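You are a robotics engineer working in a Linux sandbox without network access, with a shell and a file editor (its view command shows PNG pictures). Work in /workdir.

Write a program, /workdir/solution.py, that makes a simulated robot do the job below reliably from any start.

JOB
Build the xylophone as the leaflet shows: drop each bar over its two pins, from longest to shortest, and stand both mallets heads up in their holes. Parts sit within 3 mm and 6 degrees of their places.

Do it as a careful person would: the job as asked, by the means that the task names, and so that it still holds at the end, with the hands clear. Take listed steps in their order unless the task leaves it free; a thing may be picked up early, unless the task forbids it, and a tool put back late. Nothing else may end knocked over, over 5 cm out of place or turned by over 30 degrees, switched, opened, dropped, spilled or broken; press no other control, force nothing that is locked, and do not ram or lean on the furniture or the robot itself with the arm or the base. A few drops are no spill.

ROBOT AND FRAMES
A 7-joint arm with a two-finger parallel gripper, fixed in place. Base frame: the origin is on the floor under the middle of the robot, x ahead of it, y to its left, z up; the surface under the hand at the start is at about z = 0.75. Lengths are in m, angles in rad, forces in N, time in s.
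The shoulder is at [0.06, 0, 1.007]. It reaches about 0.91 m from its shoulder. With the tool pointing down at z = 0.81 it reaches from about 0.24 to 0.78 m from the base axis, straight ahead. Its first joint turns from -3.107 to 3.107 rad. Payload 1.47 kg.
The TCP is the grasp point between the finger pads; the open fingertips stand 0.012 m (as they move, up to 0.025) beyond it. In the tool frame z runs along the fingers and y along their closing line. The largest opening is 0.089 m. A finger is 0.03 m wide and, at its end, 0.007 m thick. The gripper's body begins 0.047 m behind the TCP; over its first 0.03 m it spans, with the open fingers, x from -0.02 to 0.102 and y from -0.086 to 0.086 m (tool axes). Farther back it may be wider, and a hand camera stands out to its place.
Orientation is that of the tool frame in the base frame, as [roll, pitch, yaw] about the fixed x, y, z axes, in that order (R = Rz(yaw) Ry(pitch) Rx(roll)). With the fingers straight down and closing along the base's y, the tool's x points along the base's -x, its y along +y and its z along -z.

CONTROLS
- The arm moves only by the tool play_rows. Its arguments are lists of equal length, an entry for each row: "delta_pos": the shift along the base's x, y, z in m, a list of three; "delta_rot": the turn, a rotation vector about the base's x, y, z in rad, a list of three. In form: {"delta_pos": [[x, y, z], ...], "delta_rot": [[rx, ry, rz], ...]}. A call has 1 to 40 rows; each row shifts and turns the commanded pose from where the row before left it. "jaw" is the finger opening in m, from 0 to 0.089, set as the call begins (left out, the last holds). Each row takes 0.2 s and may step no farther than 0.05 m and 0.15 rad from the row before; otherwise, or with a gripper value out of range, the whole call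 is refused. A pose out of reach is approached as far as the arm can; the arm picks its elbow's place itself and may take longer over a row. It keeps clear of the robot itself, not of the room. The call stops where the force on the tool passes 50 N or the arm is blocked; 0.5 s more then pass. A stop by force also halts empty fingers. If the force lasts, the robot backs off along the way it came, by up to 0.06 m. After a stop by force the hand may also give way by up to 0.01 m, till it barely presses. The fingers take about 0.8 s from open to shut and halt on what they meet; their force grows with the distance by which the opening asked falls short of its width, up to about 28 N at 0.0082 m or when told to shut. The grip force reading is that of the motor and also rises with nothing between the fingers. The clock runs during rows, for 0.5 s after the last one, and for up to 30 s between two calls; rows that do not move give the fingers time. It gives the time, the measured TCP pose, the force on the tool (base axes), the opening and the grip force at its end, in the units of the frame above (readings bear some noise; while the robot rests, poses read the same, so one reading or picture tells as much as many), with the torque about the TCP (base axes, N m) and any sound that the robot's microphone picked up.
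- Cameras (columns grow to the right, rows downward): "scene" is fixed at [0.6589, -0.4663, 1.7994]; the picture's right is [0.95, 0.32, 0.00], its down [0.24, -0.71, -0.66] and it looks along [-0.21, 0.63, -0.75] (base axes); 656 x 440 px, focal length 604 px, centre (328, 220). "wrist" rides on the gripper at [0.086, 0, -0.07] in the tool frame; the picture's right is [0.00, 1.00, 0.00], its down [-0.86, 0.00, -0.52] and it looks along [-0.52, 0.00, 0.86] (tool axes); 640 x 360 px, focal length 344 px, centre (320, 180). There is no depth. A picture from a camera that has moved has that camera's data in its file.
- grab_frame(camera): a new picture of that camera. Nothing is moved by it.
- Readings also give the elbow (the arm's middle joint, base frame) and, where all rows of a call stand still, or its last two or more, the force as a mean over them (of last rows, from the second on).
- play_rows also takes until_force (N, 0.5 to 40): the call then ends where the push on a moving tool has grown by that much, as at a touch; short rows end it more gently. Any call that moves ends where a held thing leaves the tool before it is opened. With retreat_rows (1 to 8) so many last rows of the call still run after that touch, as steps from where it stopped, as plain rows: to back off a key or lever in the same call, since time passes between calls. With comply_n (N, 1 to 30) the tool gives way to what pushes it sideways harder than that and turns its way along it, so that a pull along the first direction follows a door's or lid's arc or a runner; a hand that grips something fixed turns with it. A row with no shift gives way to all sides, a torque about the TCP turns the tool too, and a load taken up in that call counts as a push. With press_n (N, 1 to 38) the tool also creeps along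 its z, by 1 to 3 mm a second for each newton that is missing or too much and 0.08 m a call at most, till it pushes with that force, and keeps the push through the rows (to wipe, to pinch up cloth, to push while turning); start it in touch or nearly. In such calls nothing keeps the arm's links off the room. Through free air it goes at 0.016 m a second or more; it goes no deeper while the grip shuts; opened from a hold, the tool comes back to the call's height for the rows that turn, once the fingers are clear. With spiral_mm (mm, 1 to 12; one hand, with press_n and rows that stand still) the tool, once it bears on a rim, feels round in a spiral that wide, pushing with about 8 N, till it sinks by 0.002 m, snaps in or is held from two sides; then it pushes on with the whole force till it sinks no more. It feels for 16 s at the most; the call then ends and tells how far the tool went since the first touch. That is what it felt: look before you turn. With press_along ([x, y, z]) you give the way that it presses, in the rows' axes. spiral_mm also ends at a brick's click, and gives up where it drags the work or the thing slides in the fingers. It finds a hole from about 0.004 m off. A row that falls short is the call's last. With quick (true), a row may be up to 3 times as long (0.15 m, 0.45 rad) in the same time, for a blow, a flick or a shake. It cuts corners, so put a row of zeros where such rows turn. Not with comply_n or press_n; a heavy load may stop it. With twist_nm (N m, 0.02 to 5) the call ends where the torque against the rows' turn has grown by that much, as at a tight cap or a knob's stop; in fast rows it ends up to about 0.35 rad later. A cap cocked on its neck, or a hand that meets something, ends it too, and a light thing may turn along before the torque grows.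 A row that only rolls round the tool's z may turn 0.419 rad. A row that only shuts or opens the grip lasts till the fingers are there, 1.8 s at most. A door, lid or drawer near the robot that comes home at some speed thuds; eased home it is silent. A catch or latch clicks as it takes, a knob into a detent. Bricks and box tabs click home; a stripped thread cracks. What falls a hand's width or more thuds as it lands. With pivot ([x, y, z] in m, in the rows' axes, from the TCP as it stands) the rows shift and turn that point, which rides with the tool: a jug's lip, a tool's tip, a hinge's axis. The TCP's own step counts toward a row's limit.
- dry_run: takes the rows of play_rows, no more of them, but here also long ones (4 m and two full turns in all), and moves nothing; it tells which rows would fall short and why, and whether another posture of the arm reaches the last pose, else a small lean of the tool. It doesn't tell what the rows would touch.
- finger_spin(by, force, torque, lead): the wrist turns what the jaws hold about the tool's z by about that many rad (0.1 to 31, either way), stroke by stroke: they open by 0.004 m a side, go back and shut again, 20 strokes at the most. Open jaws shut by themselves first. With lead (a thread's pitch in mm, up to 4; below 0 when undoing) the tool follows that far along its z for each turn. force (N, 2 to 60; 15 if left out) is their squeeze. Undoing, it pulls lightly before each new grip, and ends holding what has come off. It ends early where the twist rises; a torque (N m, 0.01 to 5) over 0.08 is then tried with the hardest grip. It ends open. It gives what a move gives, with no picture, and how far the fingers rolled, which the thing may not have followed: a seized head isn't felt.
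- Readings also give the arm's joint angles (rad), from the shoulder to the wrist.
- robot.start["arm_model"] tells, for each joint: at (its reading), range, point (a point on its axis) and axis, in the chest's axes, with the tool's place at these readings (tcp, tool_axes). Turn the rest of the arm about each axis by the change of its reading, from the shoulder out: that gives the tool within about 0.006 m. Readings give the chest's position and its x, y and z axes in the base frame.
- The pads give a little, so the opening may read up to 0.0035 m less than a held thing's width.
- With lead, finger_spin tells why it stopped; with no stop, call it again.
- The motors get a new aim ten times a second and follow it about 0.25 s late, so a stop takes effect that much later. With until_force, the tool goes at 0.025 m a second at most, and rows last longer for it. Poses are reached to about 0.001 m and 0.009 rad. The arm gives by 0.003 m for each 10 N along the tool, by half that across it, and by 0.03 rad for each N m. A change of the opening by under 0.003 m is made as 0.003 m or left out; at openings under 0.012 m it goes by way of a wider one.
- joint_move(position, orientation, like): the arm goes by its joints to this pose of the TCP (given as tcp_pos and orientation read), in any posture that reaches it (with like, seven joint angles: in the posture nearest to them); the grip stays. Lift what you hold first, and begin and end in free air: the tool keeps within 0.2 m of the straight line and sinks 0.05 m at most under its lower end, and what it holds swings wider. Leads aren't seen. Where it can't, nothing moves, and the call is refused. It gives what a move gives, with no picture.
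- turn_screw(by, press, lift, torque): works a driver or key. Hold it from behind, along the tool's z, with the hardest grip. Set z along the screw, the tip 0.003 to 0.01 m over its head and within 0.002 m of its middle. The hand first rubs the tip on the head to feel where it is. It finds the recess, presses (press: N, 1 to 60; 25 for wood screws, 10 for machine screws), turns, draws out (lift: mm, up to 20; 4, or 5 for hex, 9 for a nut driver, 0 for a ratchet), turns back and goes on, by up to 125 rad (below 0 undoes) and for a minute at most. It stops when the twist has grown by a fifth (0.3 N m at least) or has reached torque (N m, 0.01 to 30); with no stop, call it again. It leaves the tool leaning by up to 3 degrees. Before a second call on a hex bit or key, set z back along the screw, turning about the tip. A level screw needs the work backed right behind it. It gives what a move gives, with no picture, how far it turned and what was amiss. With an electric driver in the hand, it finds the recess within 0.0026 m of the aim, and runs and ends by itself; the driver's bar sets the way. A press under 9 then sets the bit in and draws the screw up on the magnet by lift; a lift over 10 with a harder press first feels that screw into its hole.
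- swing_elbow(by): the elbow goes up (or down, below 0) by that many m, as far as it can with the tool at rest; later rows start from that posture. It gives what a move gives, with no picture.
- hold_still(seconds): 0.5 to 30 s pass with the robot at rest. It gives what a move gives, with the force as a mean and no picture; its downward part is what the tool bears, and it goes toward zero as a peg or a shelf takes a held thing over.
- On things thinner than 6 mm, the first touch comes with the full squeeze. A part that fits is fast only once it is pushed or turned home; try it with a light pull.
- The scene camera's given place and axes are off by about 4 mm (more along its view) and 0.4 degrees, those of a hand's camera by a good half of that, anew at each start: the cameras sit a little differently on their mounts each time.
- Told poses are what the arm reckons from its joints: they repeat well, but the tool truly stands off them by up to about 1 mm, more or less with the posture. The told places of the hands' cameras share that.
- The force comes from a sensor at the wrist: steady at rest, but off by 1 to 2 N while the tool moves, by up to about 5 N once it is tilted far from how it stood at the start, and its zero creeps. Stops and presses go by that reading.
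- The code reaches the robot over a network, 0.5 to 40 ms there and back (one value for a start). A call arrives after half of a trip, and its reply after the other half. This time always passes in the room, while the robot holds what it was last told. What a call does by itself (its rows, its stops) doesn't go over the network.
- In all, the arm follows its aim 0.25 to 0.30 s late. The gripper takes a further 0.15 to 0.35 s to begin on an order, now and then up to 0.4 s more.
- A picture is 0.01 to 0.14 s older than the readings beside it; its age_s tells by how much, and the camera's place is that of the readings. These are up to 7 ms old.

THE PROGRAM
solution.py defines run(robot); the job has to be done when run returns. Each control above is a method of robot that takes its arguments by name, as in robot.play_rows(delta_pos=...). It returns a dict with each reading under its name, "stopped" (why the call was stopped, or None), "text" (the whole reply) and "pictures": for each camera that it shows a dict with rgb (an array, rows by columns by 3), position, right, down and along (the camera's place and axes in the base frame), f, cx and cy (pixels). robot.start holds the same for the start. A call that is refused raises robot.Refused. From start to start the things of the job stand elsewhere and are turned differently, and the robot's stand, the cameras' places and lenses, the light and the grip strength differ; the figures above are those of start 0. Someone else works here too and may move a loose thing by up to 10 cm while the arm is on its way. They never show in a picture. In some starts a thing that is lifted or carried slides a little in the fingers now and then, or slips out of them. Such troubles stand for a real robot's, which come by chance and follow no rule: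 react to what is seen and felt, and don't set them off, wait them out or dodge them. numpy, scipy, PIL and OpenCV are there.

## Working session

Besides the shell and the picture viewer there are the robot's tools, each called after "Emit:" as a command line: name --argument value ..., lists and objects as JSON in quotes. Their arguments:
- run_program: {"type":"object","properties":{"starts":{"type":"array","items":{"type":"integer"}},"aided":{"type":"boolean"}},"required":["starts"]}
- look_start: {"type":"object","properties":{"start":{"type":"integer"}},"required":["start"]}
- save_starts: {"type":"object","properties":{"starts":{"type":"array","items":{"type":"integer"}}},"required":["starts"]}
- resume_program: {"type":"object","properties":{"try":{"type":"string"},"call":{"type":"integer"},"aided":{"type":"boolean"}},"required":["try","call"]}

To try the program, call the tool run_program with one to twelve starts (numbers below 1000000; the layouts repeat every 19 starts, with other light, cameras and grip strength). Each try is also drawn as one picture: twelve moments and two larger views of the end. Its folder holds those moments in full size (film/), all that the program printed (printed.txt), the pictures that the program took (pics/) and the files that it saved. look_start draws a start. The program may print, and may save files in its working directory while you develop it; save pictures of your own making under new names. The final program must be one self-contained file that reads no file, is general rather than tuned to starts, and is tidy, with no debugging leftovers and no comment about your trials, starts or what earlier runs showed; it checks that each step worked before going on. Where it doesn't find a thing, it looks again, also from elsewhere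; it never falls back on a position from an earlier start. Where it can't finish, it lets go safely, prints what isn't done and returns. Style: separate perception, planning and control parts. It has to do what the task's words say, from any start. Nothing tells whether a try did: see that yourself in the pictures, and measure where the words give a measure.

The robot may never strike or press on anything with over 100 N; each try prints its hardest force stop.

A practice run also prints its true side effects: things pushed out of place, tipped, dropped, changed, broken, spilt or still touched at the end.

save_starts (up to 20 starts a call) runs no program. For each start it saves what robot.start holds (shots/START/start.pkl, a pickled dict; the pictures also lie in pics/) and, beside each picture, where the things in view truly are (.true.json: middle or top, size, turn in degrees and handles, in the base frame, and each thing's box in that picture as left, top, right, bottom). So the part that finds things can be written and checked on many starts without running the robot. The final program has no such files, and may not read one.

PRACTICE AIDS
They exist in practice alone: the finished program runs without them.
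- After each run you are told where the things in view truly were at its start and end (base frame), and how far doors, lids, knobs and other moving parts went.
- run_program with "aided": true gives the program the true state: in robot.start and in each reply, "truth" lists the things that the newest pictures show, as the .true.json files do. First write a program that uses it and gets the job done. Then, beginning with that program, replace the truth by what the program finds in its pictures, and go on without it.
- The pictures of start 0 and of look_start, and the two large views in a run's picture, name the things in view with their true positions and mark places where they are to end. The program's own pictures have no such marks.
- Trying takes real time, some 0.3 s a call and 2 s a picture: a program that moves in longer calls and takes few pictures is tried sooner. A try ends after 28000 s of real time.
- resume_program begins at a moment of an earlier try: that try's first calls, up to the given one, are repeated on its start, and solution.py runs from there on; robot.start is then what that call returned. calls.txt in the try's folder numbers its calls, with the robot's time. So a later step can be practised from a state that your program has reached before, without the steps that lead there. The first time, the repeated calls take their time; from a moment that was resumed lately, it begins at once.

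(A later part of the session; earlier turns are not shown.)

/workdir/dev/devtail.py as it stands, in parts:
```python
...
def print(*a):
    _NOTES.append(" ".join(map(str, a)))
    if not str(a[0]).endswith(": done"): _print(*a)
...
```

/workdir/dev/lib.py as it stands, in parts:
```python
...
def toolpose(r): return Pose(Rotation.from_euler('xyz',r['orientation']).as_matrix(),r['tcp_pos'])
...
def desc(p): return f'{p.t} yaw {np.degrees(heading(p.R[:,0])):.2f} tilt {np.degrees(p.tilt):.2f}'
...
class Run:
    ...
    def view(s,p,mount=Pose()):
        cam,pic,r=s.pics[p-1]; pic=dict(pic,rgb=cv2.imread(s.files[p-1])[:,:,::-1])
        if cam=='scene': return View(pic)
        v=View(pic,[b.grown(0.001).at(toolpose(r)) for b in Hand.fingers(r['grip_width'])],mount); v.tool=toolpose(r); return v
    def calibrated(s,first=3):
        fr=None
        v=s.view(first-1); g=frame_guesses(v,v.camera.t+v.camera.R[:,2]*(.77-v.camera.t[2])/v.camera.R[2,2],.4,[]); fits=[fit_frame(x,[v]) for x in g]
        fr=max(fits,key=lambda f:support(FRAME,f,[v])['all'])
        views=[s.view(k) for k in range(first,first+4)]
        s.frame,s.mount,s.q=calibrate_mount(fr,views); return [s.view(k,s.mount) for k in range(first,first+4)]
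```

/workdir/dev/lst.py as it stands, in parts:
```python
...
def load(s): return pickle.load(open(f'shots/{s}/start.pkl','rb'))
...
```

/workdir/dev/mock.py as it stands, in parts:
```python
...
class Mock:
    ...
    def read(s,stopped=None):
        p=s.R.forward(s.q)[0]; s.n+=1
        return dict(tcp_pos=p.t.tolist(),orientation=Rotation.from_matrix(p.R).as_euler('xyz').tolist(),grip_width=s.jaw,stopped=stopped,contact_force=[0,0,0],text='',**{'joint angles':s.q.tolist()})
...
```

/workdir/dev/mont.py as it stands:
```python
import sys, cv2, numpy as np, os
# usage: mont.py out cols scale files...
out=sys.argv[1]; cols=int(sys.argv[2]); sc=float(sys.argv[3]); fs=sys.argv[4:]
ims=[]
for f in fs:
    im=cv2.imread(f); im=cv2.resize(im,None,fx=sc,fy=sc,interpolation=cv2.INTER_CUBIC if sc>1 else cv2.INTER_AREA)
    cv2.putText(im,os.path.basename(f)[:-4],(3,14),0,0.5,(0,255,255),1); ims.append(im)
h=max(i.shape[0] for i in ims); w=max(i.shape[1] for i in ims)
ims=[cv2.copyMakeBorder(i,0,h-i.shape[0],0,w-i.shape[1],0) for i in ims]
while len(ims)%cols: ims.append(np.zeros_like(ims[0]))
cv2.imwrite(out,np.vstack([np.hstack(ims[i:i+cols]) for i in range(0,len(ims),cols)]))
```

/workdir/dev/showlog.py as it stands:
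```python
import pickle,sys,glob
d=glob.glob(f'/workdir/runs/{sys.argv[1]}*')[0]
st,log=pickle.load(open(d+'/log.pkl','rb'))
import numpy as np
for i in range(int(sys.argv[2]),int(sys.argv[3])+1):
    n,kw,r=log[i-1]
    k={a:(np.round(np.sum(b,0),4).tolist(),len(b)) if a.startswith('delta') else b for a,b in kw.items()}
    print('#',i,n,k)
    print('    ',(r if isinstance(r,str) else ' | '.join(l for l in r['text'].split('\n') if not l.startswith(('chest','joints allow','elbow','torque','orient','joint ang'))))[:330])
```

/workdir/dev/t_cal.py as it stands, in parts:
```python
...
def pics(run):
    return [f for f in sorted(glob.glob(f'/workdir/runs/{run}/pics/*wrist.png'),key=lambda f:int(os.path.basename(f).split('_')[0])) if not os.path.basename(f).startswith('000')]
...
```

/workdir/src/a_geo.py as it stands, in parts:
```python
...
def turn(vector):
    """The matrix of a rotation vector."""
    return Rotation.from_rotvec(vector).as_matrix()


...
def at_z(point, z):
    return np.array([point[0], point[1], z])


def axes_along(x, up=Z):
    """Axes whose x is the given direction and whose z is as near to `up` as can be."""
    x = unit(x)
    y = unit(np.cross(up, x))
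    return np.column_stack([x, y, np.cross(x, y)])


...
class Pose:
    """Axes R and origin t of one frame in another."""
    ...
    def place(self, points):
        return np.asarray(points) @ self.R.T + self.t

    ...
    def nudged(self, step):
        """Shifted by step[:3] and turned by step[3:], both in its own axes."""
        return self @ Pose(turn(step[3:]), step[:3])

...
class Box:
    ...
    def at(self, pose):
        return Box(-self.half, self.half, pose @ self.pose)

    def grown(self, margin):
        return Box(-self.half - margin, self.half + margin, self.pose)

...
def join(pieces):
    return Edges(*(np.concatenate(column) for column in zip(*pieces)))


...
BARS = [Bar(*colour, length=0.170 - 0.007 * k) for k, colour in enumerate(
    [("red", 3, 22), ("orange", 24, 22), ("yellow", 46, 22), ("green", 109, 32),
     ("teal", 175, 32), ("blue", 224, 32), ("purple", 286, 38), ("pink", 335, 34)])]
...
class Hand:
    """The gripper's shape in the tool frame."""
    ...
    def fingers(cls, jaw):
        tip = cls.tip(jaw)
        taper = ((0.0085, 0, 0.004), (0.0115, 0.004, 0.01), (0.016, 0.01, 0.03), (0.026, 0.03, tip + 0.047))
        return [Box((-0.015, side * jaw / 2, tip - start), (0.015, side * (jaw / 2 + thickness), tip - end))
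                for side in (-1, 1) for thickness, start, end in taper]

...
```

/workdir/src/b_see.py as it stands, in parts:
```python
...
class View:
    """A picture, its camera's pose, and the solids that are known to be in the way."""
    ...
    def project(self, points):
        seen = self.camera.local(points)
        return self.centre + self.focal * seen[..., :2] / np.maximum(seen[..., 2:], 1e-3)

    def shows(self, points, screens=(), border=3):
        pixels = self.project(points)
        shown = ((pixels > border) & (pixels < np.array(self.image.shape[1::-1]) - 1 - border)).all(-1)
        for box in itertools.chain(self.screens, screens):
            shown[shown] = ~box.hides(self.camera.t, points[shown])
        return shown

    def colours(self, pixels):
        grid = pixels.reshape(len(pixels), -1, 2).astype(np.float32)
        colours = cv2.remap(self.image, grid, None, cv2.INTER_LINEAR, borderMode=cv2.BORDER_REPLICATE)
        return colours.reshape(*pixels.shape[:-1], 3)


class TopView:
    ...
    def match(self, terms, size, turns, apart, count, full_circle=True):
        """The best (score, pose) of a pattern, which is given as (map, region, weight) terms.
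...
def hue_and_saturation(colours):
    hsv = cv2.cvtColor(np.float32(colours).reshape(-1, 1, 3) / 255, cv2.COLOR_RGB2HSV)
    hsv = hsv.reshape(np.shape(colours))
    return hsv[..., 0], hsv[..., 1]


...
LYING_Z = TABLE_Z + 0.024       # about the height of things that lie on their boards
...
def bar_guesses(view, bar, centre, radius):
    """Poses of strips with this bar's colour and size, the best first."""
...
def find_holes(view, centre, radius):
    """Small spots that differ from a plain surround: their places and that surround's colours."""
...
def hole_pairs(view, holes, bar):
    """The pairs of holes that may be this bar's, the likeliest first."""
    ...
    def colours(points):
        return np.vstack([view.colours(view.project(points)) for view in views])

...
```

View /workdir/runs/021_start20019/film.png

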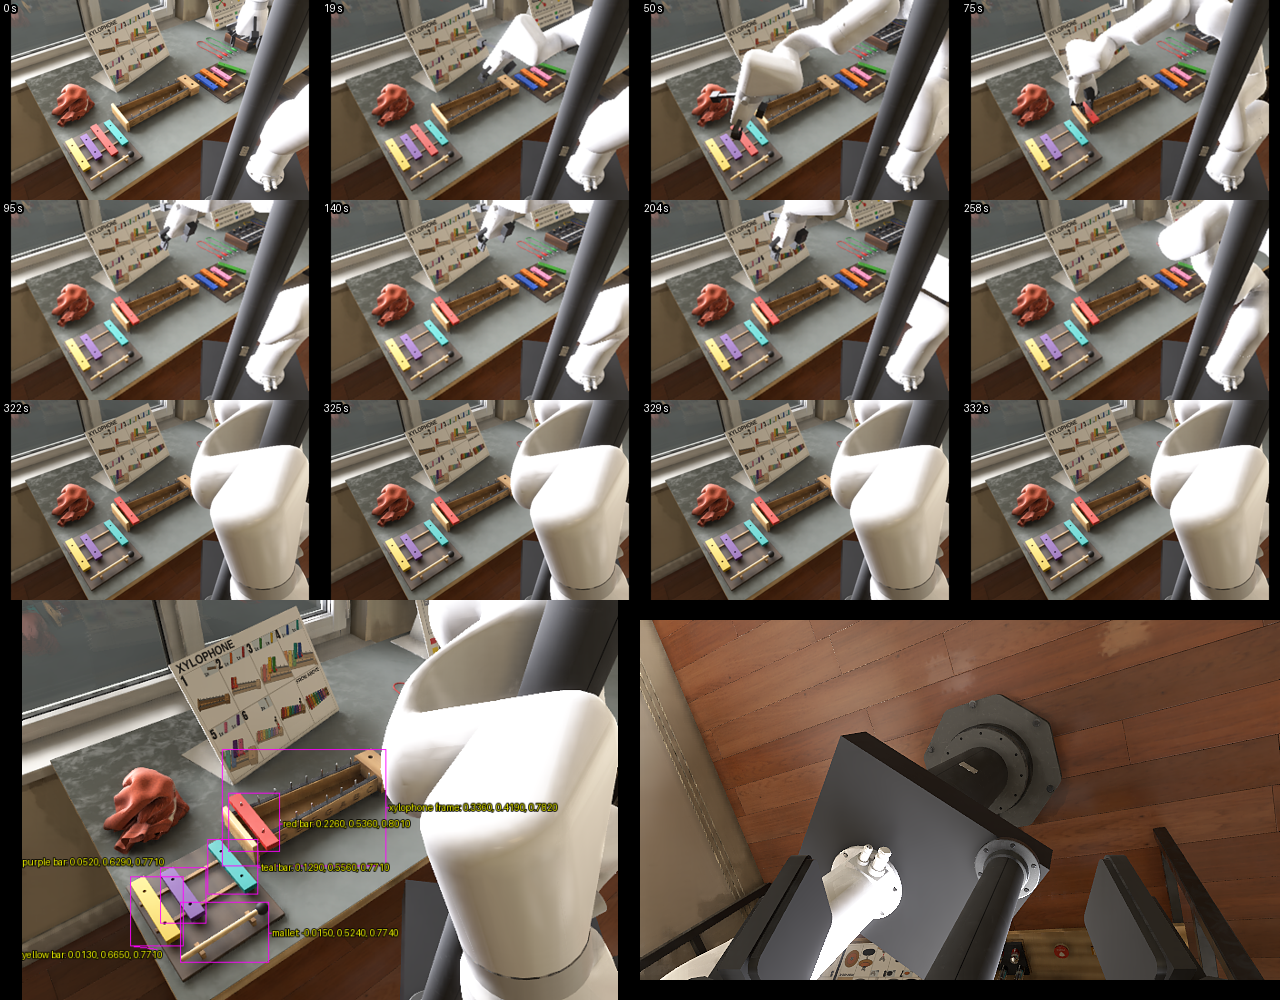

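```bash
cd /workdir && python3 - <<'E'
exec(open('/workdir/dev/lib.py').read())
r=Run('021_start20019')
os.system('python3 dev/mont.py /tmp/m.png 3 0.95 '+' '.join(r.files[k-1] for k in (17,18,19,20,21,23,24,25,26)))
v=r.calibrated()
for p in (17,25):
    print(p,r.pics[p-1][0],[desc(g) for g in bar_guesses(r.view(p),BARS[1],at_z(r.frame.t,LYING_Z),0.65)])
E
python3 dev/showlog.py 021_start20019 137 160 | cut -c1-330
```

```text
17 scene ['[0.529  0.1772 0.774 ] yaw 45.00 tilt 0.00', '[0.477  0.1332 0.774 ] yaw 37.50 tilt 0.00', '[ 0.117  -0.1388  0.774 ] yaw 165.00 tilt 0.00']
25 wrist ['[ 0.265  -0.0428  0.774 ] yaw 97.50 tilt 0.00', '[0.365  0.3932 0.774 ] yaw 135.00 tilt 0.00', '[ 0.521  -0.1388  0.774 ] yaw 135.00 tilt 0.00']
# 137 grab_frame {'camera': 'wrist'}
     taken
# 138 play_rows {'delta_pos': ([0.0716, -0.0391, -0.0102], 2), 'delta_rot': ([0.0413, 0.091, -0.1482], 2), 'jaw': 0.089}
     time_s: 247.4 | tcp_pos: [0.4282, -0.2015, 1.0498] | contact_force: [0.0, 0.1, 0.2] | grip_width: 0.0887 | grasp_force: 0.0
# 139 joint_move {'position': [0.4284929224226496, -0.20144363049257505, 1.05], 'like': [-0.49945232681525037, -0.19994516341293844, -3.3305799485695395e-09, 2.015163317811207, 7.430670702658707e-05, 1.3268258040031005, 0.00047136019494109505], 'orientation': [3.141592653589793, 0.0, -0.4999590445471469]}
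     time_s: 249.0 | tcp_pos: [0.428, -0.2015, 1.0507] | contact_force: [-0.2, 0.0, -0.1] | grip_width: 0.0887 | grasp_force: 0.1
# 140 play_rows {'delta_pos': ([-0.6159, 0.123, 0.0083], 40), 'delta_rot': ([-0.0654, 0.0124, -2.5227], 40), 'jaw': 0.089}
     time_s: 257.9 | tcp_pos: [-0.1876, -0.0781, 1.0567] | contact_force: [0.1, 0.0, 0.0] | grip_width: 0.0887 | grasp_force: 0.1
# 141 play_rows {'delta_pos': ([0.0079, 0.0748, 0.0015], 5), 'delta_rot': ([0.0013, 0.0111, -0.3154], 5), 'jaw': 0.089}
     time_s: 259.5 | tcp_pos: [-0.1802, -0.0036, 1.0586] | contact_force: [-0.1, 0.0, -0.2] | grip_width: 0.0887 | grasp_force: 0.1
# 142 hold_still {'seconds': 0.5}
     time_s: 260.5 | tcp_pos: [-0.1803, -0.0039, 1.0586] | contact_force: [0.0, -0.3, 0.0] | mean force: [-0.06, -0.33, -0.12] | grip_width: 0.0887 | grasp_force: 0.0
# 143 grab_frame {'camera': 'wrist'}
     taken
# 144 play_rows {'delta_pos': ([0.3113, -0.4104, -0.0099], 31), 'delta_rot': ([0.0597, -0.0609, 1.9366], 31), 'jaw': 0.089}
     time_s: 276.6 | tcp_pos: [0.1315, -0.4136, 1.0493] | contact_force: [0.0, -0.3, -0.2] | grip_width: 0.0887 | grasp_force: 0.0
# 145 joint_move {'position': [0.36628771074543354, -0.2428051068643416, 1.0577380154483615], 'like': [-0.5624575517921812, -0.30651056758612016, -0.10166789363346282, 2.092911538253763, -0.010246469618134899, 1.3464164347375014, -0.18391678956322527], 'orientation': [-3.1227196151204017, -0.011461953877016207, -0.47349678416789
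     time_s: 278.4 | tcp_pos: [0.3662, -0.2427, 1.0576] | contact_force: [-0.2, -0.1, 0.0] | grip_width: 0.0887 | grasp_force: 0.1
# 146 joint_move {'position': [0.4216769819210834, 0.022758624147809492, 1.063829091746588], 'like': [0.1370848964156377, -0.40702113517224037, -0.08133578726692565, 2.162823076507526, 0.010507060763730203, 1.3718328694750026, -0.3908335791264505], 'orientation': [-3.107172568818455, -0.028387258906457546, 0.45047371812124504]}
     time_s: 280.7 | tcp_pos: [0.4213, 0.0222, 1.0637] | contact_force: [-0.2, -0.2, -0.2] | grip_width: 0.0887 | grasp_force: 0.1
# 147 joint_move {'position': [0.2933327019814102, 0.23955035932965285, 1.0671123970446692], 'like': [0.8366273446234564, -0.5075317027583606, -0.061003680900388484, 2.2327346147612888, 0.031260591145595304, 1.397249304212504, -0.5977503686896758], 'orientation': [-3.1017708525020877, -0.049518376362575056, 1.3746493813525538]}
     time_s: 282.2 | tcp_pos: [0.293, 0.2391, 1.0676] | contact_force: [0.1, -0.2, -0.1] | grip_width: 0.0887 | grasp_force: 0.1
# 148 joint_move {'position': [0.07041491501295499, 0.3070702846917559, 1.067555331900038], 'like': [1.5361697928312754, -0.6080422703444808, -0.04067157453385131, 2.3026461530150515, 0.052014121527460405, 1.4226657389500055, -0.804667158252901], 'orientation': [-3.1066727701895918, -0.07078497756500046, 2.298848557746923]}
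     time_s: 283.7 | tcp_pos: [0.0701, 0.3057, 1.0672] | contact_force: [-0.1, -0.1, -0.1] | grip_width: 0.0887 | grasp_force: 0.1
# 149 joint_move {'position': [-0.12268018185317375, 0.2138024650832529, 1.0651753621777929], 'like': [2.2357122410390944, -0.7085528379306009, -0.020339468167314134, 2.3725576912688147, 0.0727676519093255, 1.4480821736875067, -1.0115839478161264], 'orientation': [-3.12070581445725, -0.08855381751753977, -3.06032066723785]}
     it found no way there; nothing moved
# 150 play_rows {'delta_pos': ([0.0612, 0.1081, -0.0172], 8), 'delta_rot': ([-0.0559, -0.0508, -0.9002], 8), 'jaw': 0.089}
     time_s: 292.5 | tcp_pos: [0.1324, 0.4143, 1.0506] | contact_force: [0.0, -0.4, 0.0] | grip_width: 0.0887 | grasp_force: 0.1
# 151 joint_move {'position': [-0.05693598679372386, 0.4323899533985054, 1.072823927367067], 'like': [1.0213358745607355, -0.15645032218663532, 0.8100099558834295, 1.8574760874238407, -0.012806994807881366, 1.389067982089131, -0.24730945338142538], 'orientation': [3.0188370555383437, 0.02721216341548116, 2.0733439446480735]}
     time_s: 294.8 | tcp_pos: [-0.0572, 0.4323, 1.0724] | contact_force: [0.0, -0.2, 0.0] | grip_width: 0.0887 | grasp_force: 0.1
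# 152 joint_move {'position': [-0.2876770675068082, 0.28854023013421704, 1.0917129805293035], 'like': [0.770671749121471, 0.31722344578431827, 1.6927489148358275, 1.7225246743511329, 0.07161577255039384, 1.5152149019422347, -0.4754548605056471], 'orientation': [-2.7706943313151786, -0.12435351162578989, 2.9246884568025715]}
     time_s: 296.6 | tcp_pos: [-0.2875, 0.2883, 1.0928] | contact_force: [0.2, -0.5, 0.0] | grip_width: 0.0887 | grasp_force: 0.1
# 153 joint_move {'position': [-0.2551007607786288, 0.13399273208242768, 1.0578404281927727], 'like': [0.5200076236822064, 0.6884537581948343, 2.226241737140103, 2.1759458884140264, -0.05939268784985888, 1.4398187637320663, -0.7041008268459858], 'orientation': [-2.7702812916357904, -0.29390254519271863, -2.7503376497387797]}
     it found no way there; nothing moved
# 154 joint_move {'position': [-0.3238562423470325, 0.1976654119497148, 1.0537437916001287], 'like': [1.4904182297489712, -0.12035066438459292, 1.1213249473609208, 1.8238322388031722, 0.08163056246815839, 1.5022851463158526, -0.7234691098129081], 'orientation': [-3.076062271781628, 0.11632619193134608, -2.9651394564684845]}
     it found no way there; nothing moved
# 155 joint_move {'position': [-0.2658267260775988, 0.13251032835064325, 1.0772958302502424], 'like': [0.518671749121471, 0.5887040360033147, 2.2678216582171298, 2.0806686640159064, -0.037197234423132094, 1.5000680775706758, -0.7042638052917258], 'orientation': [-2.8085876503381293, -0.23357774989301539, -2.729414825960837]}
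     time_s: 299.4 | tcp_pos: [-0.2653, 0.1319, 1.0777] | contact_force: [0.0, -0.3, -0.1] | grip_width: 0.0887 | grasp_force: 0.0
# 156 joint_move {'position': [-0.19467447745385785, 0.03075189927854119, 1.0601593786538268], 'like': [0.269343498242942, 0.8634080720066293, 2.8406433164342593, 2.4403373280318132, -0.14739446884626417, 1.4831361551413518, -0.9325276105834517], 'orientation': [3.1415926535897927, -0.10000000000000009, -2.1369133371120346]}
     it found no way there; nothing moved
# 157 grab_frame {'camera': 'scene'}
     taken
# 158 grab_frame {'camera': 'scene'}
     taken
# 159 grab_frame {'camera': 'scene'}
     taken
# 160 grab_frame {'camera': 'scene'}
     taken
```

View /tmp/m.png

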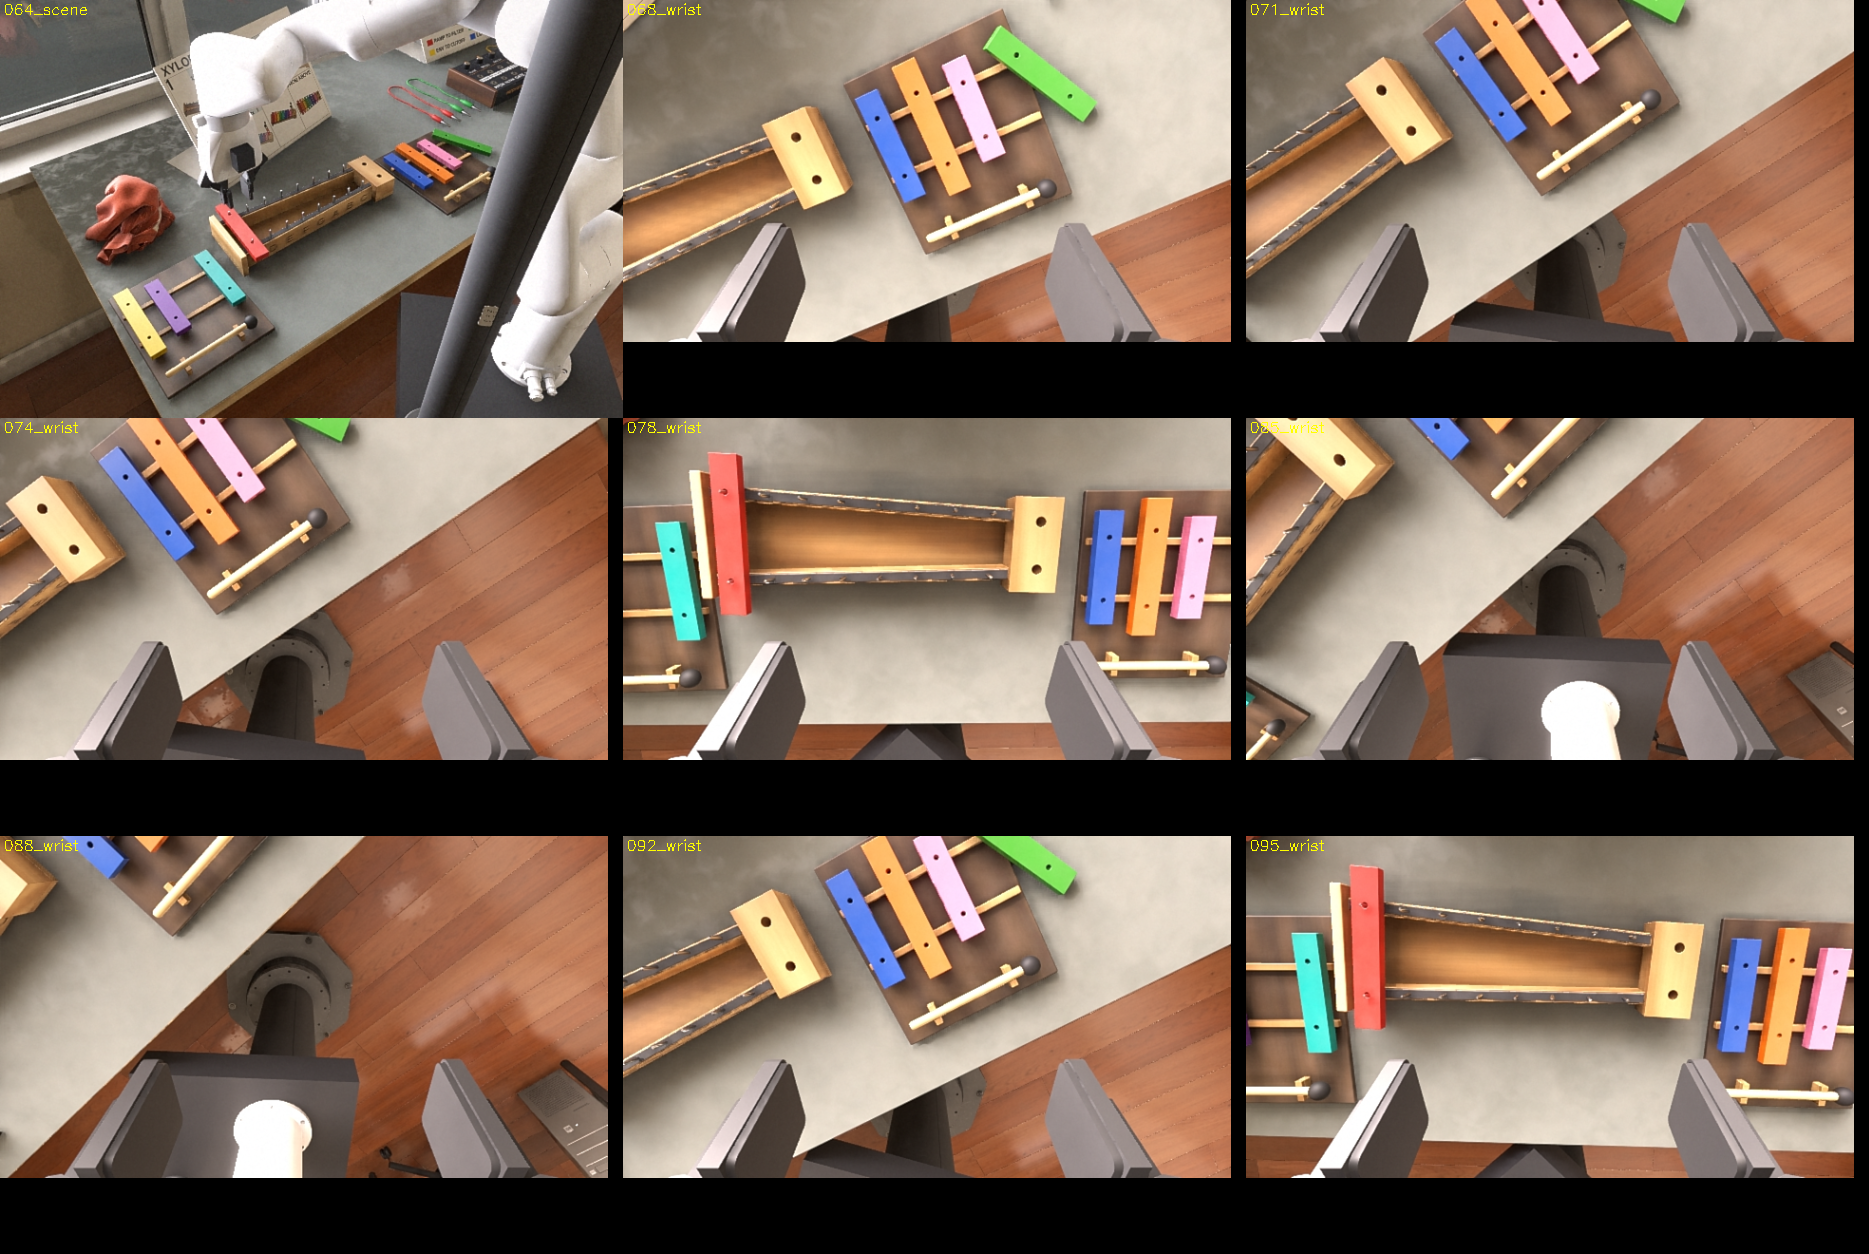

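```bash
cd /workdir && python3 - <<'E'
exec(open('/workdir/dev/lib.py').read())
r=Run('021_start20019')
r.calibrated()
bar=BARS[1]
for p,c in ((18,(0.529,0.1772,0.774)),(25,(0.477,0.133,0.774)),(19,(0.4725,0.0749,0.774)),(21,(0.403,0.3435,0.774))):
    v=r.view(p,r.mount); c=np.array(c)
    H=find_holes(v,c,0.3)
    print(p,len(H))
    for pt,col in H[:18]: print('   ',pt[:2],col.round(0),np.round(hue_and_saturation(col),2))
    print(hole_pairs(v,H,bar)); print([desc(g) for g in bar_guesses(v,bar,c,0.3)])
E
```

```text
18 33
    [0.4272 0.28  ] [234. 225. 159.] [52.74  0.32]
    [0.5942 0.1572] [255. 221. 253.] [302.51   0.13]
    [0.5217 0.2355] [ 99. 138. 245.] [223.99   0.6 ]
    [0.5649 0.203 ] [254. 192. 102.] [35.28  0.6 ]
    [0.4687 0.1824] [100. 143. 253.] [223.04   0.61]
    [0.6433 0.1123] [137. 235. 100.] [103.24   0.58]
    [0.4675 0.3175] [232. 207. 142.] [43.53  0.39]
    [0.5009 0.1392] [255. 200. 112.] [37.14  0.56]
    [0.5468 0.1096] [255. 226. 255.] [300.3    0.11]
    [0.6238 0.0369] [144. 239. 105.] [102.72   0.56]
    [0.517  0.0205] [119. 104. 100.] [14.72  0.16]
    [0.2304 0.4726] [150. 125. 101.] [29.19  0.33]
    [0.4099 0.3804] [123.  89.  64.] [25.55  0.48]
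    [0.5049 0.0447] [158. 127.  90.] [32.76  0.43]
    [0.4281 0.3602] [119.  84.  57.] [25.85  0.52]
    [0.3984 0.4147] [141. 127. 113.] [28.65  0.2 ]
    [0.5381 0.2103] [140.  99.  67.] [26.26  0.52]
    [0.3487 0.4747] [161. 144. 131.] [27.11  0.19]
[array([[0.5049, 0.0447, 0.774 ],
       [0.4401, 0.105 , 0.774 ]]), array([[0.2967, 0.3894, 0.774 ],
       [0.3822, 0.414 , 0.774 ]]), array([[0.4497, 0.3555, 0.774 ],
       [0.3822, 0.414 , 0.774 ]])]
['[0.357  0.0132 0.774 ] yaw 157.50 tilt 0.00', '[0.369  0.3812 0.774 ] yaw 135.00 tilt 0.00', '[ 0.505  -0.1188  0.774 ] yaw 82.50 tilt 0.00']
25 35
    [0.5471 0.1098] [254. 223. 253.] [301.99   0.12]
    [0.4304 0.283 ] [233. 221. 157.] [50.6   0.33]
    [0.4709 0.3208] [231. 205. 145.] [42.34  0.37]
    [0.522  0.2358] [102. 138. 241.] [224.36   0.58]
    [0.469  0.1828] [ 97. 139. 249.] [223.17   0.61]
    [0.5945 0.1574] [255. 218. 249.] [309.31   0.14]
    [0.5011 0.1395] [254. 197. 110.] [36.05  0.57]
    [0.5651 0.2033] [255. 189. 104.] [33.8   0.59]
    [0.6224 0.0359] [138. 235. 100.] [103.12   0.57]
    [0.5173 0.021 ] [118. 101.  95.] [16.42  0.19]
    [0.4318 0.3822] [128. 112. 100.] [26.32  0.21]
    [0.3121 0.04  ] [108.  94.  81.] [28.59  0.25]
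    [0.2629 0.4311] [153. 129. 113.] [23.45  0.26]
    [0.3462 0.0206] [109.  89.  74.] [25.38  0.32]
    [0.4898 0.0273] [127.  96.  68.] [28.8   0.46]
    [0.4442 0.3671] [128. 112.  98.] [26.93  0.24]
    [0.3514 0.0483] [93. 81. 71.] [28.58  0.24]
    [0.382  0.4301] [156. 116.  91.] [23.32  0.42]
[array([[0.4318, 0.3822, 0.774 ],
       [0.3556, 0.3355, 0.774 ]]), array([[0.4318, 0.3822, 0.774 ],
       [0.3711, 0.3182, 0.774 ]]), array([[0.4442, 0.3671, 0.774 ],
       [0.3711, 0.3182, 0.774 ]])]
['[ 0.261 -0.043  0.774] yaw 97.50 tilt 0.00', '[ 0.501 -0.123  0.774] yaw 135.00 tilt 0.00', '[ 0.425 -0.035  0.774] yaw 135.00 tilt 0.00']
19 21
    [0.5473 0.1099] [254. 213. 243.] [316.89   0.16]
    [0.4317 0.2838] [233. 214. 152.] [45.42  0.35]
    [0.472  0.3216] [225. 196. 141.] [38.99  0.37]
    [0.5014 0.1394] [254. 188. 105.] [33.44  0.59]
    [0.5222 0.2359] [100. 134. 231.] [224.67   0.57]
    [0.4691 0.1827] [ 93. 134. 239.] [223.25   0.61]
    [0.5652 0.2035] [254. 183. 103.] [31.5   0.59]
    [0.596  0.1576] [246. 197. 225.] [325.63   0.2 ]
    [0.5176 0.021 ] [112.  97.  91.] [16.24  0.19]
    [0.4896 0.0271] [124.  92.  65.] [27.85  0.48]
    [0.4884 0.1608] [127.  85.  57.] [23.86  0.55]
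    [0.3014 0.0321] [104.  90.  78.] [28.57  0.25]
    [0.4193 0.0976] [124.  91.  64.] [27.21  0.48]
    [0.3351 0.0125] [99. 84. 71.] [26.57  0.29]
    [0.5741 0.1735] [168. 121.  88.] [24.52  0.47]
    [0.5254 0.1238] [141.  94.  64.] [23.05  0.55]
    [0.5382 0.2106] [159. 116.  85.] [25.15  0.46]
    [0.3504 0.362 ] [161. 132. 107.] [27.36  0.34]
[array([[0.5652, 0.2035, 0.774 ],
       [0.4884, 0.1608, 0.774 ]]), array([[0.5652, 0.2035, 0.774 ],
       [0.5254, 0.1238, 0.774 ]]), array([[0.4896, 0.0271, 0.774 ],
       [0.4193, 0.0976, 0.774 ]])]
['[ 0.2445 -0.0371  0.774 ] yaw 75.00 tilt 0.00', '[ 0.3125 -0.0251  0.774 ] yaw 22.50 tilt 0.00', '[0.4765 0.2869 0.774 ] yaw 52.50 tilt 0.00']
21 40
    [0.1532 0.5869] [ 91. 248. 231.] [173.71   0.63]
    [0.4788 0.3041] [231. 204. 139.] [42.25  0.4 ]
    [0.2017 0.4848] [92. 77. 69.] [21.49  0.25]
    [0.4385 0.2665] [233. 218. 151.] [48.92  0.35]
    [0.3939 0.2985] [101.  87.  78.] [22.69  0.22]
    [0.5231 0.2341] [ 98. 135. 239.] [224.37   0.59]
    [0.5661 0.2016] [254. 188.  99.] [34.35  0.61]
    [0.5957 0.1559] [255. 216. 247.] [311.43   0.15]
    [0.47  0.181] [104. 143. 250.] [223.91   0.58]
    [0.5486 0.1082] [255. 220. 250.] [308.05   0.14]
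    [0.5025 0.1375] [255. 199. 114.] [36.36  0.55]
    [0.3401 0.3469] [107.  92.  79.] [25.95  0.26]
    [0.4554 0.1986] [82. 73. 90.] [270.42   0.2 ]
    [0.3296 0.3611] [102.  86.  77.] [23.39  0.25]
    [0.1211 0.5151] [64. 71. 53.] [83.43  0.25]
    [0.2487 0.5838] [251. 114. 104.] [4.14 0.58]
    [0.2194 0.4633] [111.  95.  85.] [23.49  0.23]
    [0.5035 0.2474] [80. 66. 76.] [318.01   0.17]
[array([[0.3644, 0.4344, 0.774 ],
       [0.4238, 0.3656, 0.774 ]]), array([[0.345 , 0.4567, 0.774 ],
       [0.4026, 0.3903, 0.774 ]]), array([[0.3104, 0.4963, 0.774 ],
       [0.257 , 0.4254, 0.774 ]])]
['[0.271  0.1075 0.774 ] yaw 135.00 tilt 0.00', '[0.119  0.2635 0.774 ] yaw 0.00 tilt 0.00', '[0.383  0.3675 0.774 ] yaw 135.00 tilt 0.00']
```

```bash
cd /workdir && cat dev/devtail.py | head -60; ls -d runs/01[3-9]* runs/02* | wc -l; ls runs/*/log.pkl | wc -l; grep -h " measure " runs/017_*/notes.txt runs/021_*/notes.txt | grep -c None;  grep " measure " runs/01[457]_*/notes.txt runs/021_*/notes.txt | grep None | grep -v 20019 | cut -c1-140
```

```text
# ---- development only ----
import pickle as _pickle
_LOG = []
_NOTES = []
def _fmt(a):
    if isinstance(a, Pose):
        return f"[{a.t[0]:.4f} {a.t[1]:.4f} {a.t[2]:.4f} yaw {np.degrees(heading(a.R[:,0])):.1f} pitch {np.degrees(np.arcsin(a.R[2,0])):.1f} roll {np.degrees(np.arcsin(a.R[2,1])):.1f}]"
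    if isinstance(a, dict):
        return " ".join(f"{k}={v:.2f}" for k, v in sorted(a.items()))
    if isinstance(a, (float, np.floating)):
        return f"{a:.4f}"
    if isinstance(a, np.ndarray) and a.shape == (6,):
        return "mm" + str(np.round(a[:3] * 1000, 1).tolist()) + " deg" + str(np.round(np.degrees(a[3:]), 1).tolist())
    if isinstance(a, (np.ndarray, list, tuple)):
        return str(np.round(np.array(a, float), 4).tolist())
    return str(a)
def note(*a):
    _NOTES.append(" ".join([f"   #{len(_LOG)}/p{sum(e[0]=='grab_frame' for e in _LOG)}"] + [_fmt(x) for x in a]))
_print = print
def print(*a):
    _NOTES.append(" ".join(map(str, a)))
    if not str(a[0]).endswith(": done"): _print(*a)
class _Rec:
    def __init__(s, robot):
        s._r = robot; s.start = robot.start; s.Refused = robot.Refused
    def __getattr__(s, name):
        def call(**kw):
            try:
                r = getattr(s._r, name)(**kw)
            except s._r.Refused as e:
                _LOG.append((name, kw, str(e))); raise
            _LOG.append((name, kw, {k: ({c: {a: b for a, b in p.items() if a != "rgb"} for c, p in v.items()} if k == "pictures" else v) for k, v in r.items()}))
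            odd = [l for l in r["text"].split("\n") if not l.startswith(("time_s", "tcp_pos", "orient", "contact_f", "torque", "grip_w", "grasp_f", "joint ang", "elbow", "joints allow", "chest", "mean force", "taken")) and "changed by as much" not in l]
            if odd: note("ROBOT", " | ".join(odd)[:260], r.get("joint angles"))
            return r
        return call
_run = run
def run(robot):
    try:
        _run(_Rec(robot))
    finally:
        open("notes.txt", "w").write("\n".join(_NOTES) + "\n")
        _pickle.dump((robot.start, _LOG), open("log.pkl", "wb"))
67
76
28
runs/014_start7/notes.txt:   #26/p10 measure red bar [0.344, 0.8505, 0.774] 1.0500 None
runs/014_start7/notes.txt:   #32/p12 measure red bar [0.3641, 0.8052, 0.774] 1.0500 None
runs/014_start7/notes.txt:   #41/p15 measure red bar [0.3161, 0.84, 0.774] 1.0500 None
runs/014_start7/notes.txt:   #47/p17 measure red bar [0.2405, 0.8581, 0.774] 1.0500 None
runs/015_start18/notes.txt:   #26/p10 measure red bar [0.3271, 0.7745, 0.774] 1.0500 None
runs/015_start18/notes.txt:   #32/p12 measure red bar [0.3529, 0.7387, 0.774] 1.0500 None
runs/017_start10028/notes.txt:   #27/p10 measure red bar [0.4671, 0.6992, 0.774] 1.0500 None
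runs/017_start10028/notes.txt:   #33/p12 measure red bar [0.4594, 0.7466, 0.774] 1.0500 None
runs/017_start10028/notes.txt:   #42/p15 measure red bar [0.454, 0.739, 0.774] 1.0500 None
runs/017_start1019/notes.txt:   #299/p81 measure mallet [-0.015, 0.5235, 0.7747] 0.9700 None
runs/017_start1019/notes.txt:   #313/p85 measure mallet [-0.0156, 0.5237, 0.7737] 1.0500 None
runs/017_start1019/notes.txt:   #329/p91 measure mallet [-0.0152, 0.5236, 0.7743] 0.9700 None
runs/017_start2020/notes.txt:   #26/p10 measure red bar [0.4304, 0.7997, 0.774] 1.0500 None
runs/017_start2020/notes.txt:   #33/p12 measure red bar [0.4156, 0.7845, 0.774] 1.0500 None
runs/017_start2020/notes.txt:   #318/p87 measure mallet [0.1336, 0.5386, 0.774] 1.0500 None
runs/017_start5023/notes.txt:   #69/p22 measure orange bar [0.563, 0.1979, 0.7763] 0.8850 None
runs/017_start5023/notes.txt:   #219/p58 measure pink bar [0.5956, 0.1554, 0.7768] 0.8850 None
runs/017_start5023/notes.txt:   #318/p86 measure mallet [0.9973, -0.0233, 0.7754] 1.0500 None
runs/017_start7025/notes.txt:   #92/p28 measure yellow bar [0.387, 0.4933, 0.7535] 0.8850 None
runs/017_start7025/notes.txt:   #101/p31 measure yellow bar [0.3714, 0.4107, 0.774] 1.0500 None
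runs/017_start7025/notes.txt:   #107/p33 measure yellow bar [0.3921, 0.3888, 0.774] 1.0500 None
runs/021_start20013/notes.txt:   #26/p10 measure red bar [0.4706, 0.7751, 0.774] 1.0500 None
runs/021_start20020/notes.txt:   #26/p10 measure red bar [0.2181, 0.8172, 0.774] 1.0500 None
```

```bash
cd /workdir && cat > dev/mkset.py <<'E'
exec(open('/workdir/dev/lib.py').read())
# dataset: (file, picture dict, tool pose, jaw, mount, frame, {name: pose}, target)
out=[]
def parse(s):
    m=re.search(r'\[(\S+) (\S+) (\S+) yaw (\S+) pitch (\S+) roll (\S+)\]',s); x,y,z,yaw,pitch,roll=map(float,m.groups())
    yaw,pitch,roll=np.radians([yaw,pitch,roll])
    R=axes_along(np.array([np.cos(yaw)*np.cos(pitch),np.sin(yaw)*np.cos(pitch),np.sin(pitch)]))@turn(roll*X)
    return R,np.array([x,y,z])
for d in sorted(glob.glob('/workdir/runs/0*_start*')):
    n=os.path.basename(d)
    if n[:3] not in ('014','015','017','021') or not os.path.exists(d+'/notes.txt'): continue
    r=Run(n); notes=open(d+'/notes.txt').read().split('\n')
    cal=[l for l in notes if ' calibrated ' in l][-1]
    mm=eval(re.search(r'mm(\[.*?\])',cal).group(1)); dg=eval(re.search(r'deg(\[.*?\])',cal).group(1))
    mount=Pose().nudged(np.r_[np.array(mm)/1000,np.radians(dg)])
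    first={}; mallets=[]
    for l in notes:
        m=re.match(r'\s+#\d+/p(\d+) grasp (\w+ bar|mallet) ',l)
        if m and m.group(2)=='mallet': mallets.append((int(m.group(1)),parse(l)))
        elif m and m.group(2) not in first: first[m.group(2)]=(int(m.group(1)),parse(l))
    if n=='021_start20019':
        first['orange bar']=(44,parse('[0.5333 0.1712 0.777 yaw 45 pitch 0 roll 0]'))
    for p,(cam,pic,rd_) in enumerate(r.pics,1):
        if cam!='wrist' or rd_['grip_width']<0.08: continue
        out.append(dict(run=n,p=p,file=r.files[p-1],pic=pic,tool=(toolpose(rd_).R,toolpose(rd_).t),mount=(mount.R,mount.t),frame=parse(cal),
                        bars={k:v[1] for k,v in first.items() if v[0]>=p},mallets=[v[1] for v in mallets if v[0]>=p]))
pickle.dump(out,open('/workdir/dev/set.pkl','wb')); print(len(out),len({o['run'] for o in out}))
E
python3 dev/mkset.py
cat > dev/setlib.py <<'E'
exec(open('/workdir/dev/lib.py').read())
from multiprocessing import Pool
cv2.setNumThreads(1)
SET=pickle.load(open('/workdir/dev/set.pkl','rb'))
def setview(o,seed=0):
    im=cv2.imread(o['file'])[:,:,::-1].astype(np.float32)
    if seed:
        g=np.random.default_rng(seed)
        im=im*np.exp(g.uniform(-0.35,0.25))*(1+g.normal(size=3)*0.04)
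        if g.random()<0.5: im=cv2.GaussianBlur(im,None,g.uniform(0.4,0.9))
        im=np.clip(im+g.normal(size=im.shape)*g.uniform(0,4),0,255).round()
    tool=Pose(*o['tool'])
    v=View(dict(o['pic'],rgb=im),[b.grown(0.001).at(tool) for b in Hand.fingers(0.089)],Pose(*o['mount'])); v.tool=tool
    return v
def aim_of(v):
    way=v.camera.R@np.array([0,-0.13,1]); return v.camera.t+way*(LYING_Z-v.camera.t[2])/way[2]
BYNAME={b.name:b for b in BARS}
E
cat > dev/t_pairs.py <<'E'
exec(open('/workdir/dev/setlib.py').read())
import collections
def job(a):
    i,seed=a; o=SET[i]; v=setview(o,seed); c=aim_of(v); res=[]; H=None
    for name,pose in o['bars'].items():
        bar=BYNAME[name]; pose=Pose(*pose); holes=pose.place(bar.holes)
        if np.linalg.norm(pose.t-c)>0.17 or not v.shows(holes,border=14).all(): continue
        if H is None: H=find_holes(v,c,0.3)
        px=v.project(holes)
        found=all(any(np.linalg.norm(v.project(h[0])-q)<3 for h in H) for q in px)
        prs=hole_pairs(v,H,bar)
        rank=next((k for k,pr in enumerate(prs) if min(np.abs(v.project(pr)-px).max(),np.abs(v.project(pr)[::-1]-px).max())<3),9)
        res.append((name,found,rank,o['run'],o['p'],seed))
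    return res
if __name__=='__main__':
    idx=[i for i,o in enumerate(SET) if o['bars']][::int(sys.argv[1])]
    with Pool(2) as p: R=sum(p.map(job,[(i,s*(i+1)) for s in (0,1) for i in idx],8),[])
    for aug in (0,1):
        for b in BARS:
            r=[x for x in R if x[0]==b.name and (x[5]>0)==aug]
            print(aug,b.name,len(r),'holes missed',sum(not x[1] for x in r),dict(sorted(collections.Counter(x[2] for x in r if x[1]).items())))
    pickle.dump(R,open('/tmp/pairs.pkl','wb'))
    print([x[:1]+x[2:] for x in R if x[1] and x[2]>0][:30]); print([x[:1]+x[3:] for x in R if not x[1]][:40])
E
time OMP_NUM_THREADS=1 OPENBLAS_NUM_THREADS=1 timeout 570 python3 dev/t_pairs.py 2
```

```text
1835 36
0 red bar 81 holes missed 0 {0: 81}
0 orange bar 92 holes missed 0 {0: 86, 1: 4, 9: 2}
0 yellow bar 85 holes missed 0 {0: 83, 1: 2}
0 green bar 80 holes missed 0 {0: 80}
0 teal bar 142 holes missed 0 {0: 142}
0 blue bar 133 holes missed 0 {0: 133}
0 purple bar 169 holes missed 0 {0: 169}
0 pink bar 188 holes missed 0 {0: 187, 9: 1}
1 red bar 81 holes missed 0 {0: 81}
1 orange bar 92 holes missed 0 {0: 79, 1: 5, 2: 3, 9: 5}
1 yellow bar 85 holes missed 0 {0: 81, 1: 3, 9: 1}
1 green bar 80 holes missed 0 {0: 80}
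1 teal bar 142 holes missed 0 {0: 142}
1 blue bar 133 holes missed 1 {0: 132}
1 purple bar 169 holes missed 0 {0: 169}
1 pink bar 188 holes missed 3 {0: 177, 1: 1, 9: 7}
[('orange bar', 1, '015_start16', 19, 0), ('orange bar', 1, '017_start5023', 18, 0), ('orange bar', 1, '017_start5023', 22, 0), ('pink bar', 9, '017_start5023', 58, 0), ('orange bar', 1, '017_start7025', 20, 0), ('orange bar', 9, '021_start20019', 18, 0), ('orange bar', 9, '021_start20019', 22, 0), ('yellow bar', 1, '021_start20021', 8, 0), ('yellow bar', 1, '021_start20021', 10, 0), ('orange bar', 1, '014_start13', 20, 137), ('orange bar', 9, '014_start3', 30, 218), ('orange bar', 1, '014_start3', 32, 220), ('orange bar', 1, '015_start16', 23, 606), ('orange bar', 2, '015_start17', 18, 650), ('orange bar', 1, '015_start18', 27, 708), ('pink bar', 1, '015_start3', 58, 769), ('pink bar', 9, '017_start2020', 23, 905), ('yellow bar', 1, '017_start3021', 10, 954), ('yellow bar', 1, '017_start4022', 15, 1000), ('orange bar', 9, '017_start5023', 20, 1051), ('orange bar', 2, '017_start5023', 22, 1053), ('pink bar', 9, '017_start5023', 22, 1053), ('pink bar', 9, '017_start5023', 34, 1057), ('pink bar', 9, '017_start5023', 60, 1067), ('pink bar', 9, '017_start6024', 20, 1111), ('pink bar', 9, '017_start6024', 61, 1127), ('orange bar', 1, '021_start20008', 20, 1350), ('yellow bar', 1, '021_start20009', 9, 1388), ('orange bar', 2, '021_start20013', 21, 1486), ('pink bar', 9, '021_start20015', 61, 1596)]
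[('blue bar', '017_start2020', 23, 905), ('pink bar', '017_start5023', 20, 1051), ('pink bar', '017_start5023', 58, 1065), ('pink bar', '017_start5023', 62, 1069)]
real	1m51.318s
user	3m16.197s
sys	0m21.581s
```

```bash
cd /workdir && python3 - <<'E'
exec(open('/workdir/dev/setlib.py').read())
ims=[]
for run,p,seed in [('017_start5023',58,0),('017_start2020',23,905),('017_start5023',22,1053),('017_start5023',20,1051),('017_start6024',20,1111),('021_start20015',61,1596)]:
    o=next(o for o in SET if o['run']==run and o['p']==p); v=setview(o,seed)
    pose=Pose(*o['bars']['pink bar']); c=v.colours(v.project(pose.place(np.linspace(-0.02*X,0.02*X,3))))
    print(run,p,seed,c.round().tolist(),hue_and_saturation(c))
    ims.append(v.image[:,:,::-1].astype(np.uint8))
cv2.imwrite('/tmp/m.png',np.vstack([np.hstack(ims[:3]),np.hstack(ims[3:])]))
E
```

```text
017_start5023 58 0 [[255.0, 223.0, 255.0], [255.0, 221.0, 255.0], [255.0, 219.0, 254.0]] (array([300.0001, 300.0001, 301.9329], dtype=float32), array([0.1261, 0.1333, 0.1419], dtype=float32))
017_start2020 23 905 [[255.0, 232.0, 255.0], [255.0, 239.0, 255.0], [255.0, 237.0, 255.0]] (array([300.0001, 300.0001, 300.0001], dtype=float32), array([0.0896, 0.0643, 0.0717], dtype=float32))
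017_start5023 22 1053 [[255.0, 232.0, 255.0], [255.0, 231.0, 255.0], [255.0, 228.0, 255.0]] (array([300.0001, 300.0001, 300.0001], dtype=float32), array([0.0907, 0.0935, 0.1078], dtype=float32))
017_start5023 20 1051 [[255.0, 250.0, 255.0], [255.0, 251.0, 255.0], [255.0, 241.0, 255.0]] (array([300.0003, 300.0005, 300.0001], dtype=float32), array([0.0207, 0.016 , 0.0535], dtype=float32))
017_start6024 20 1111 [[255.0, 194.0, 255.0], [255.0, 189.0, 255.0], [255.0, 189.0, 255.0]] (array([300.    , 300.    , 300.2684], dtype=float32), array([0.2403, 0.2581, 0.2603], dtype=float32))
021_start20015 61 1596 [[255.0, 216.0, 255.0], [255.0, 215.0, 255.0], [255.0, 201.0, 251.0]] (array([300.0001, 300.0001, 304.6103], dtype=float32), array([0.1515, 0.1583, 0.2114], dtype=float32))
```

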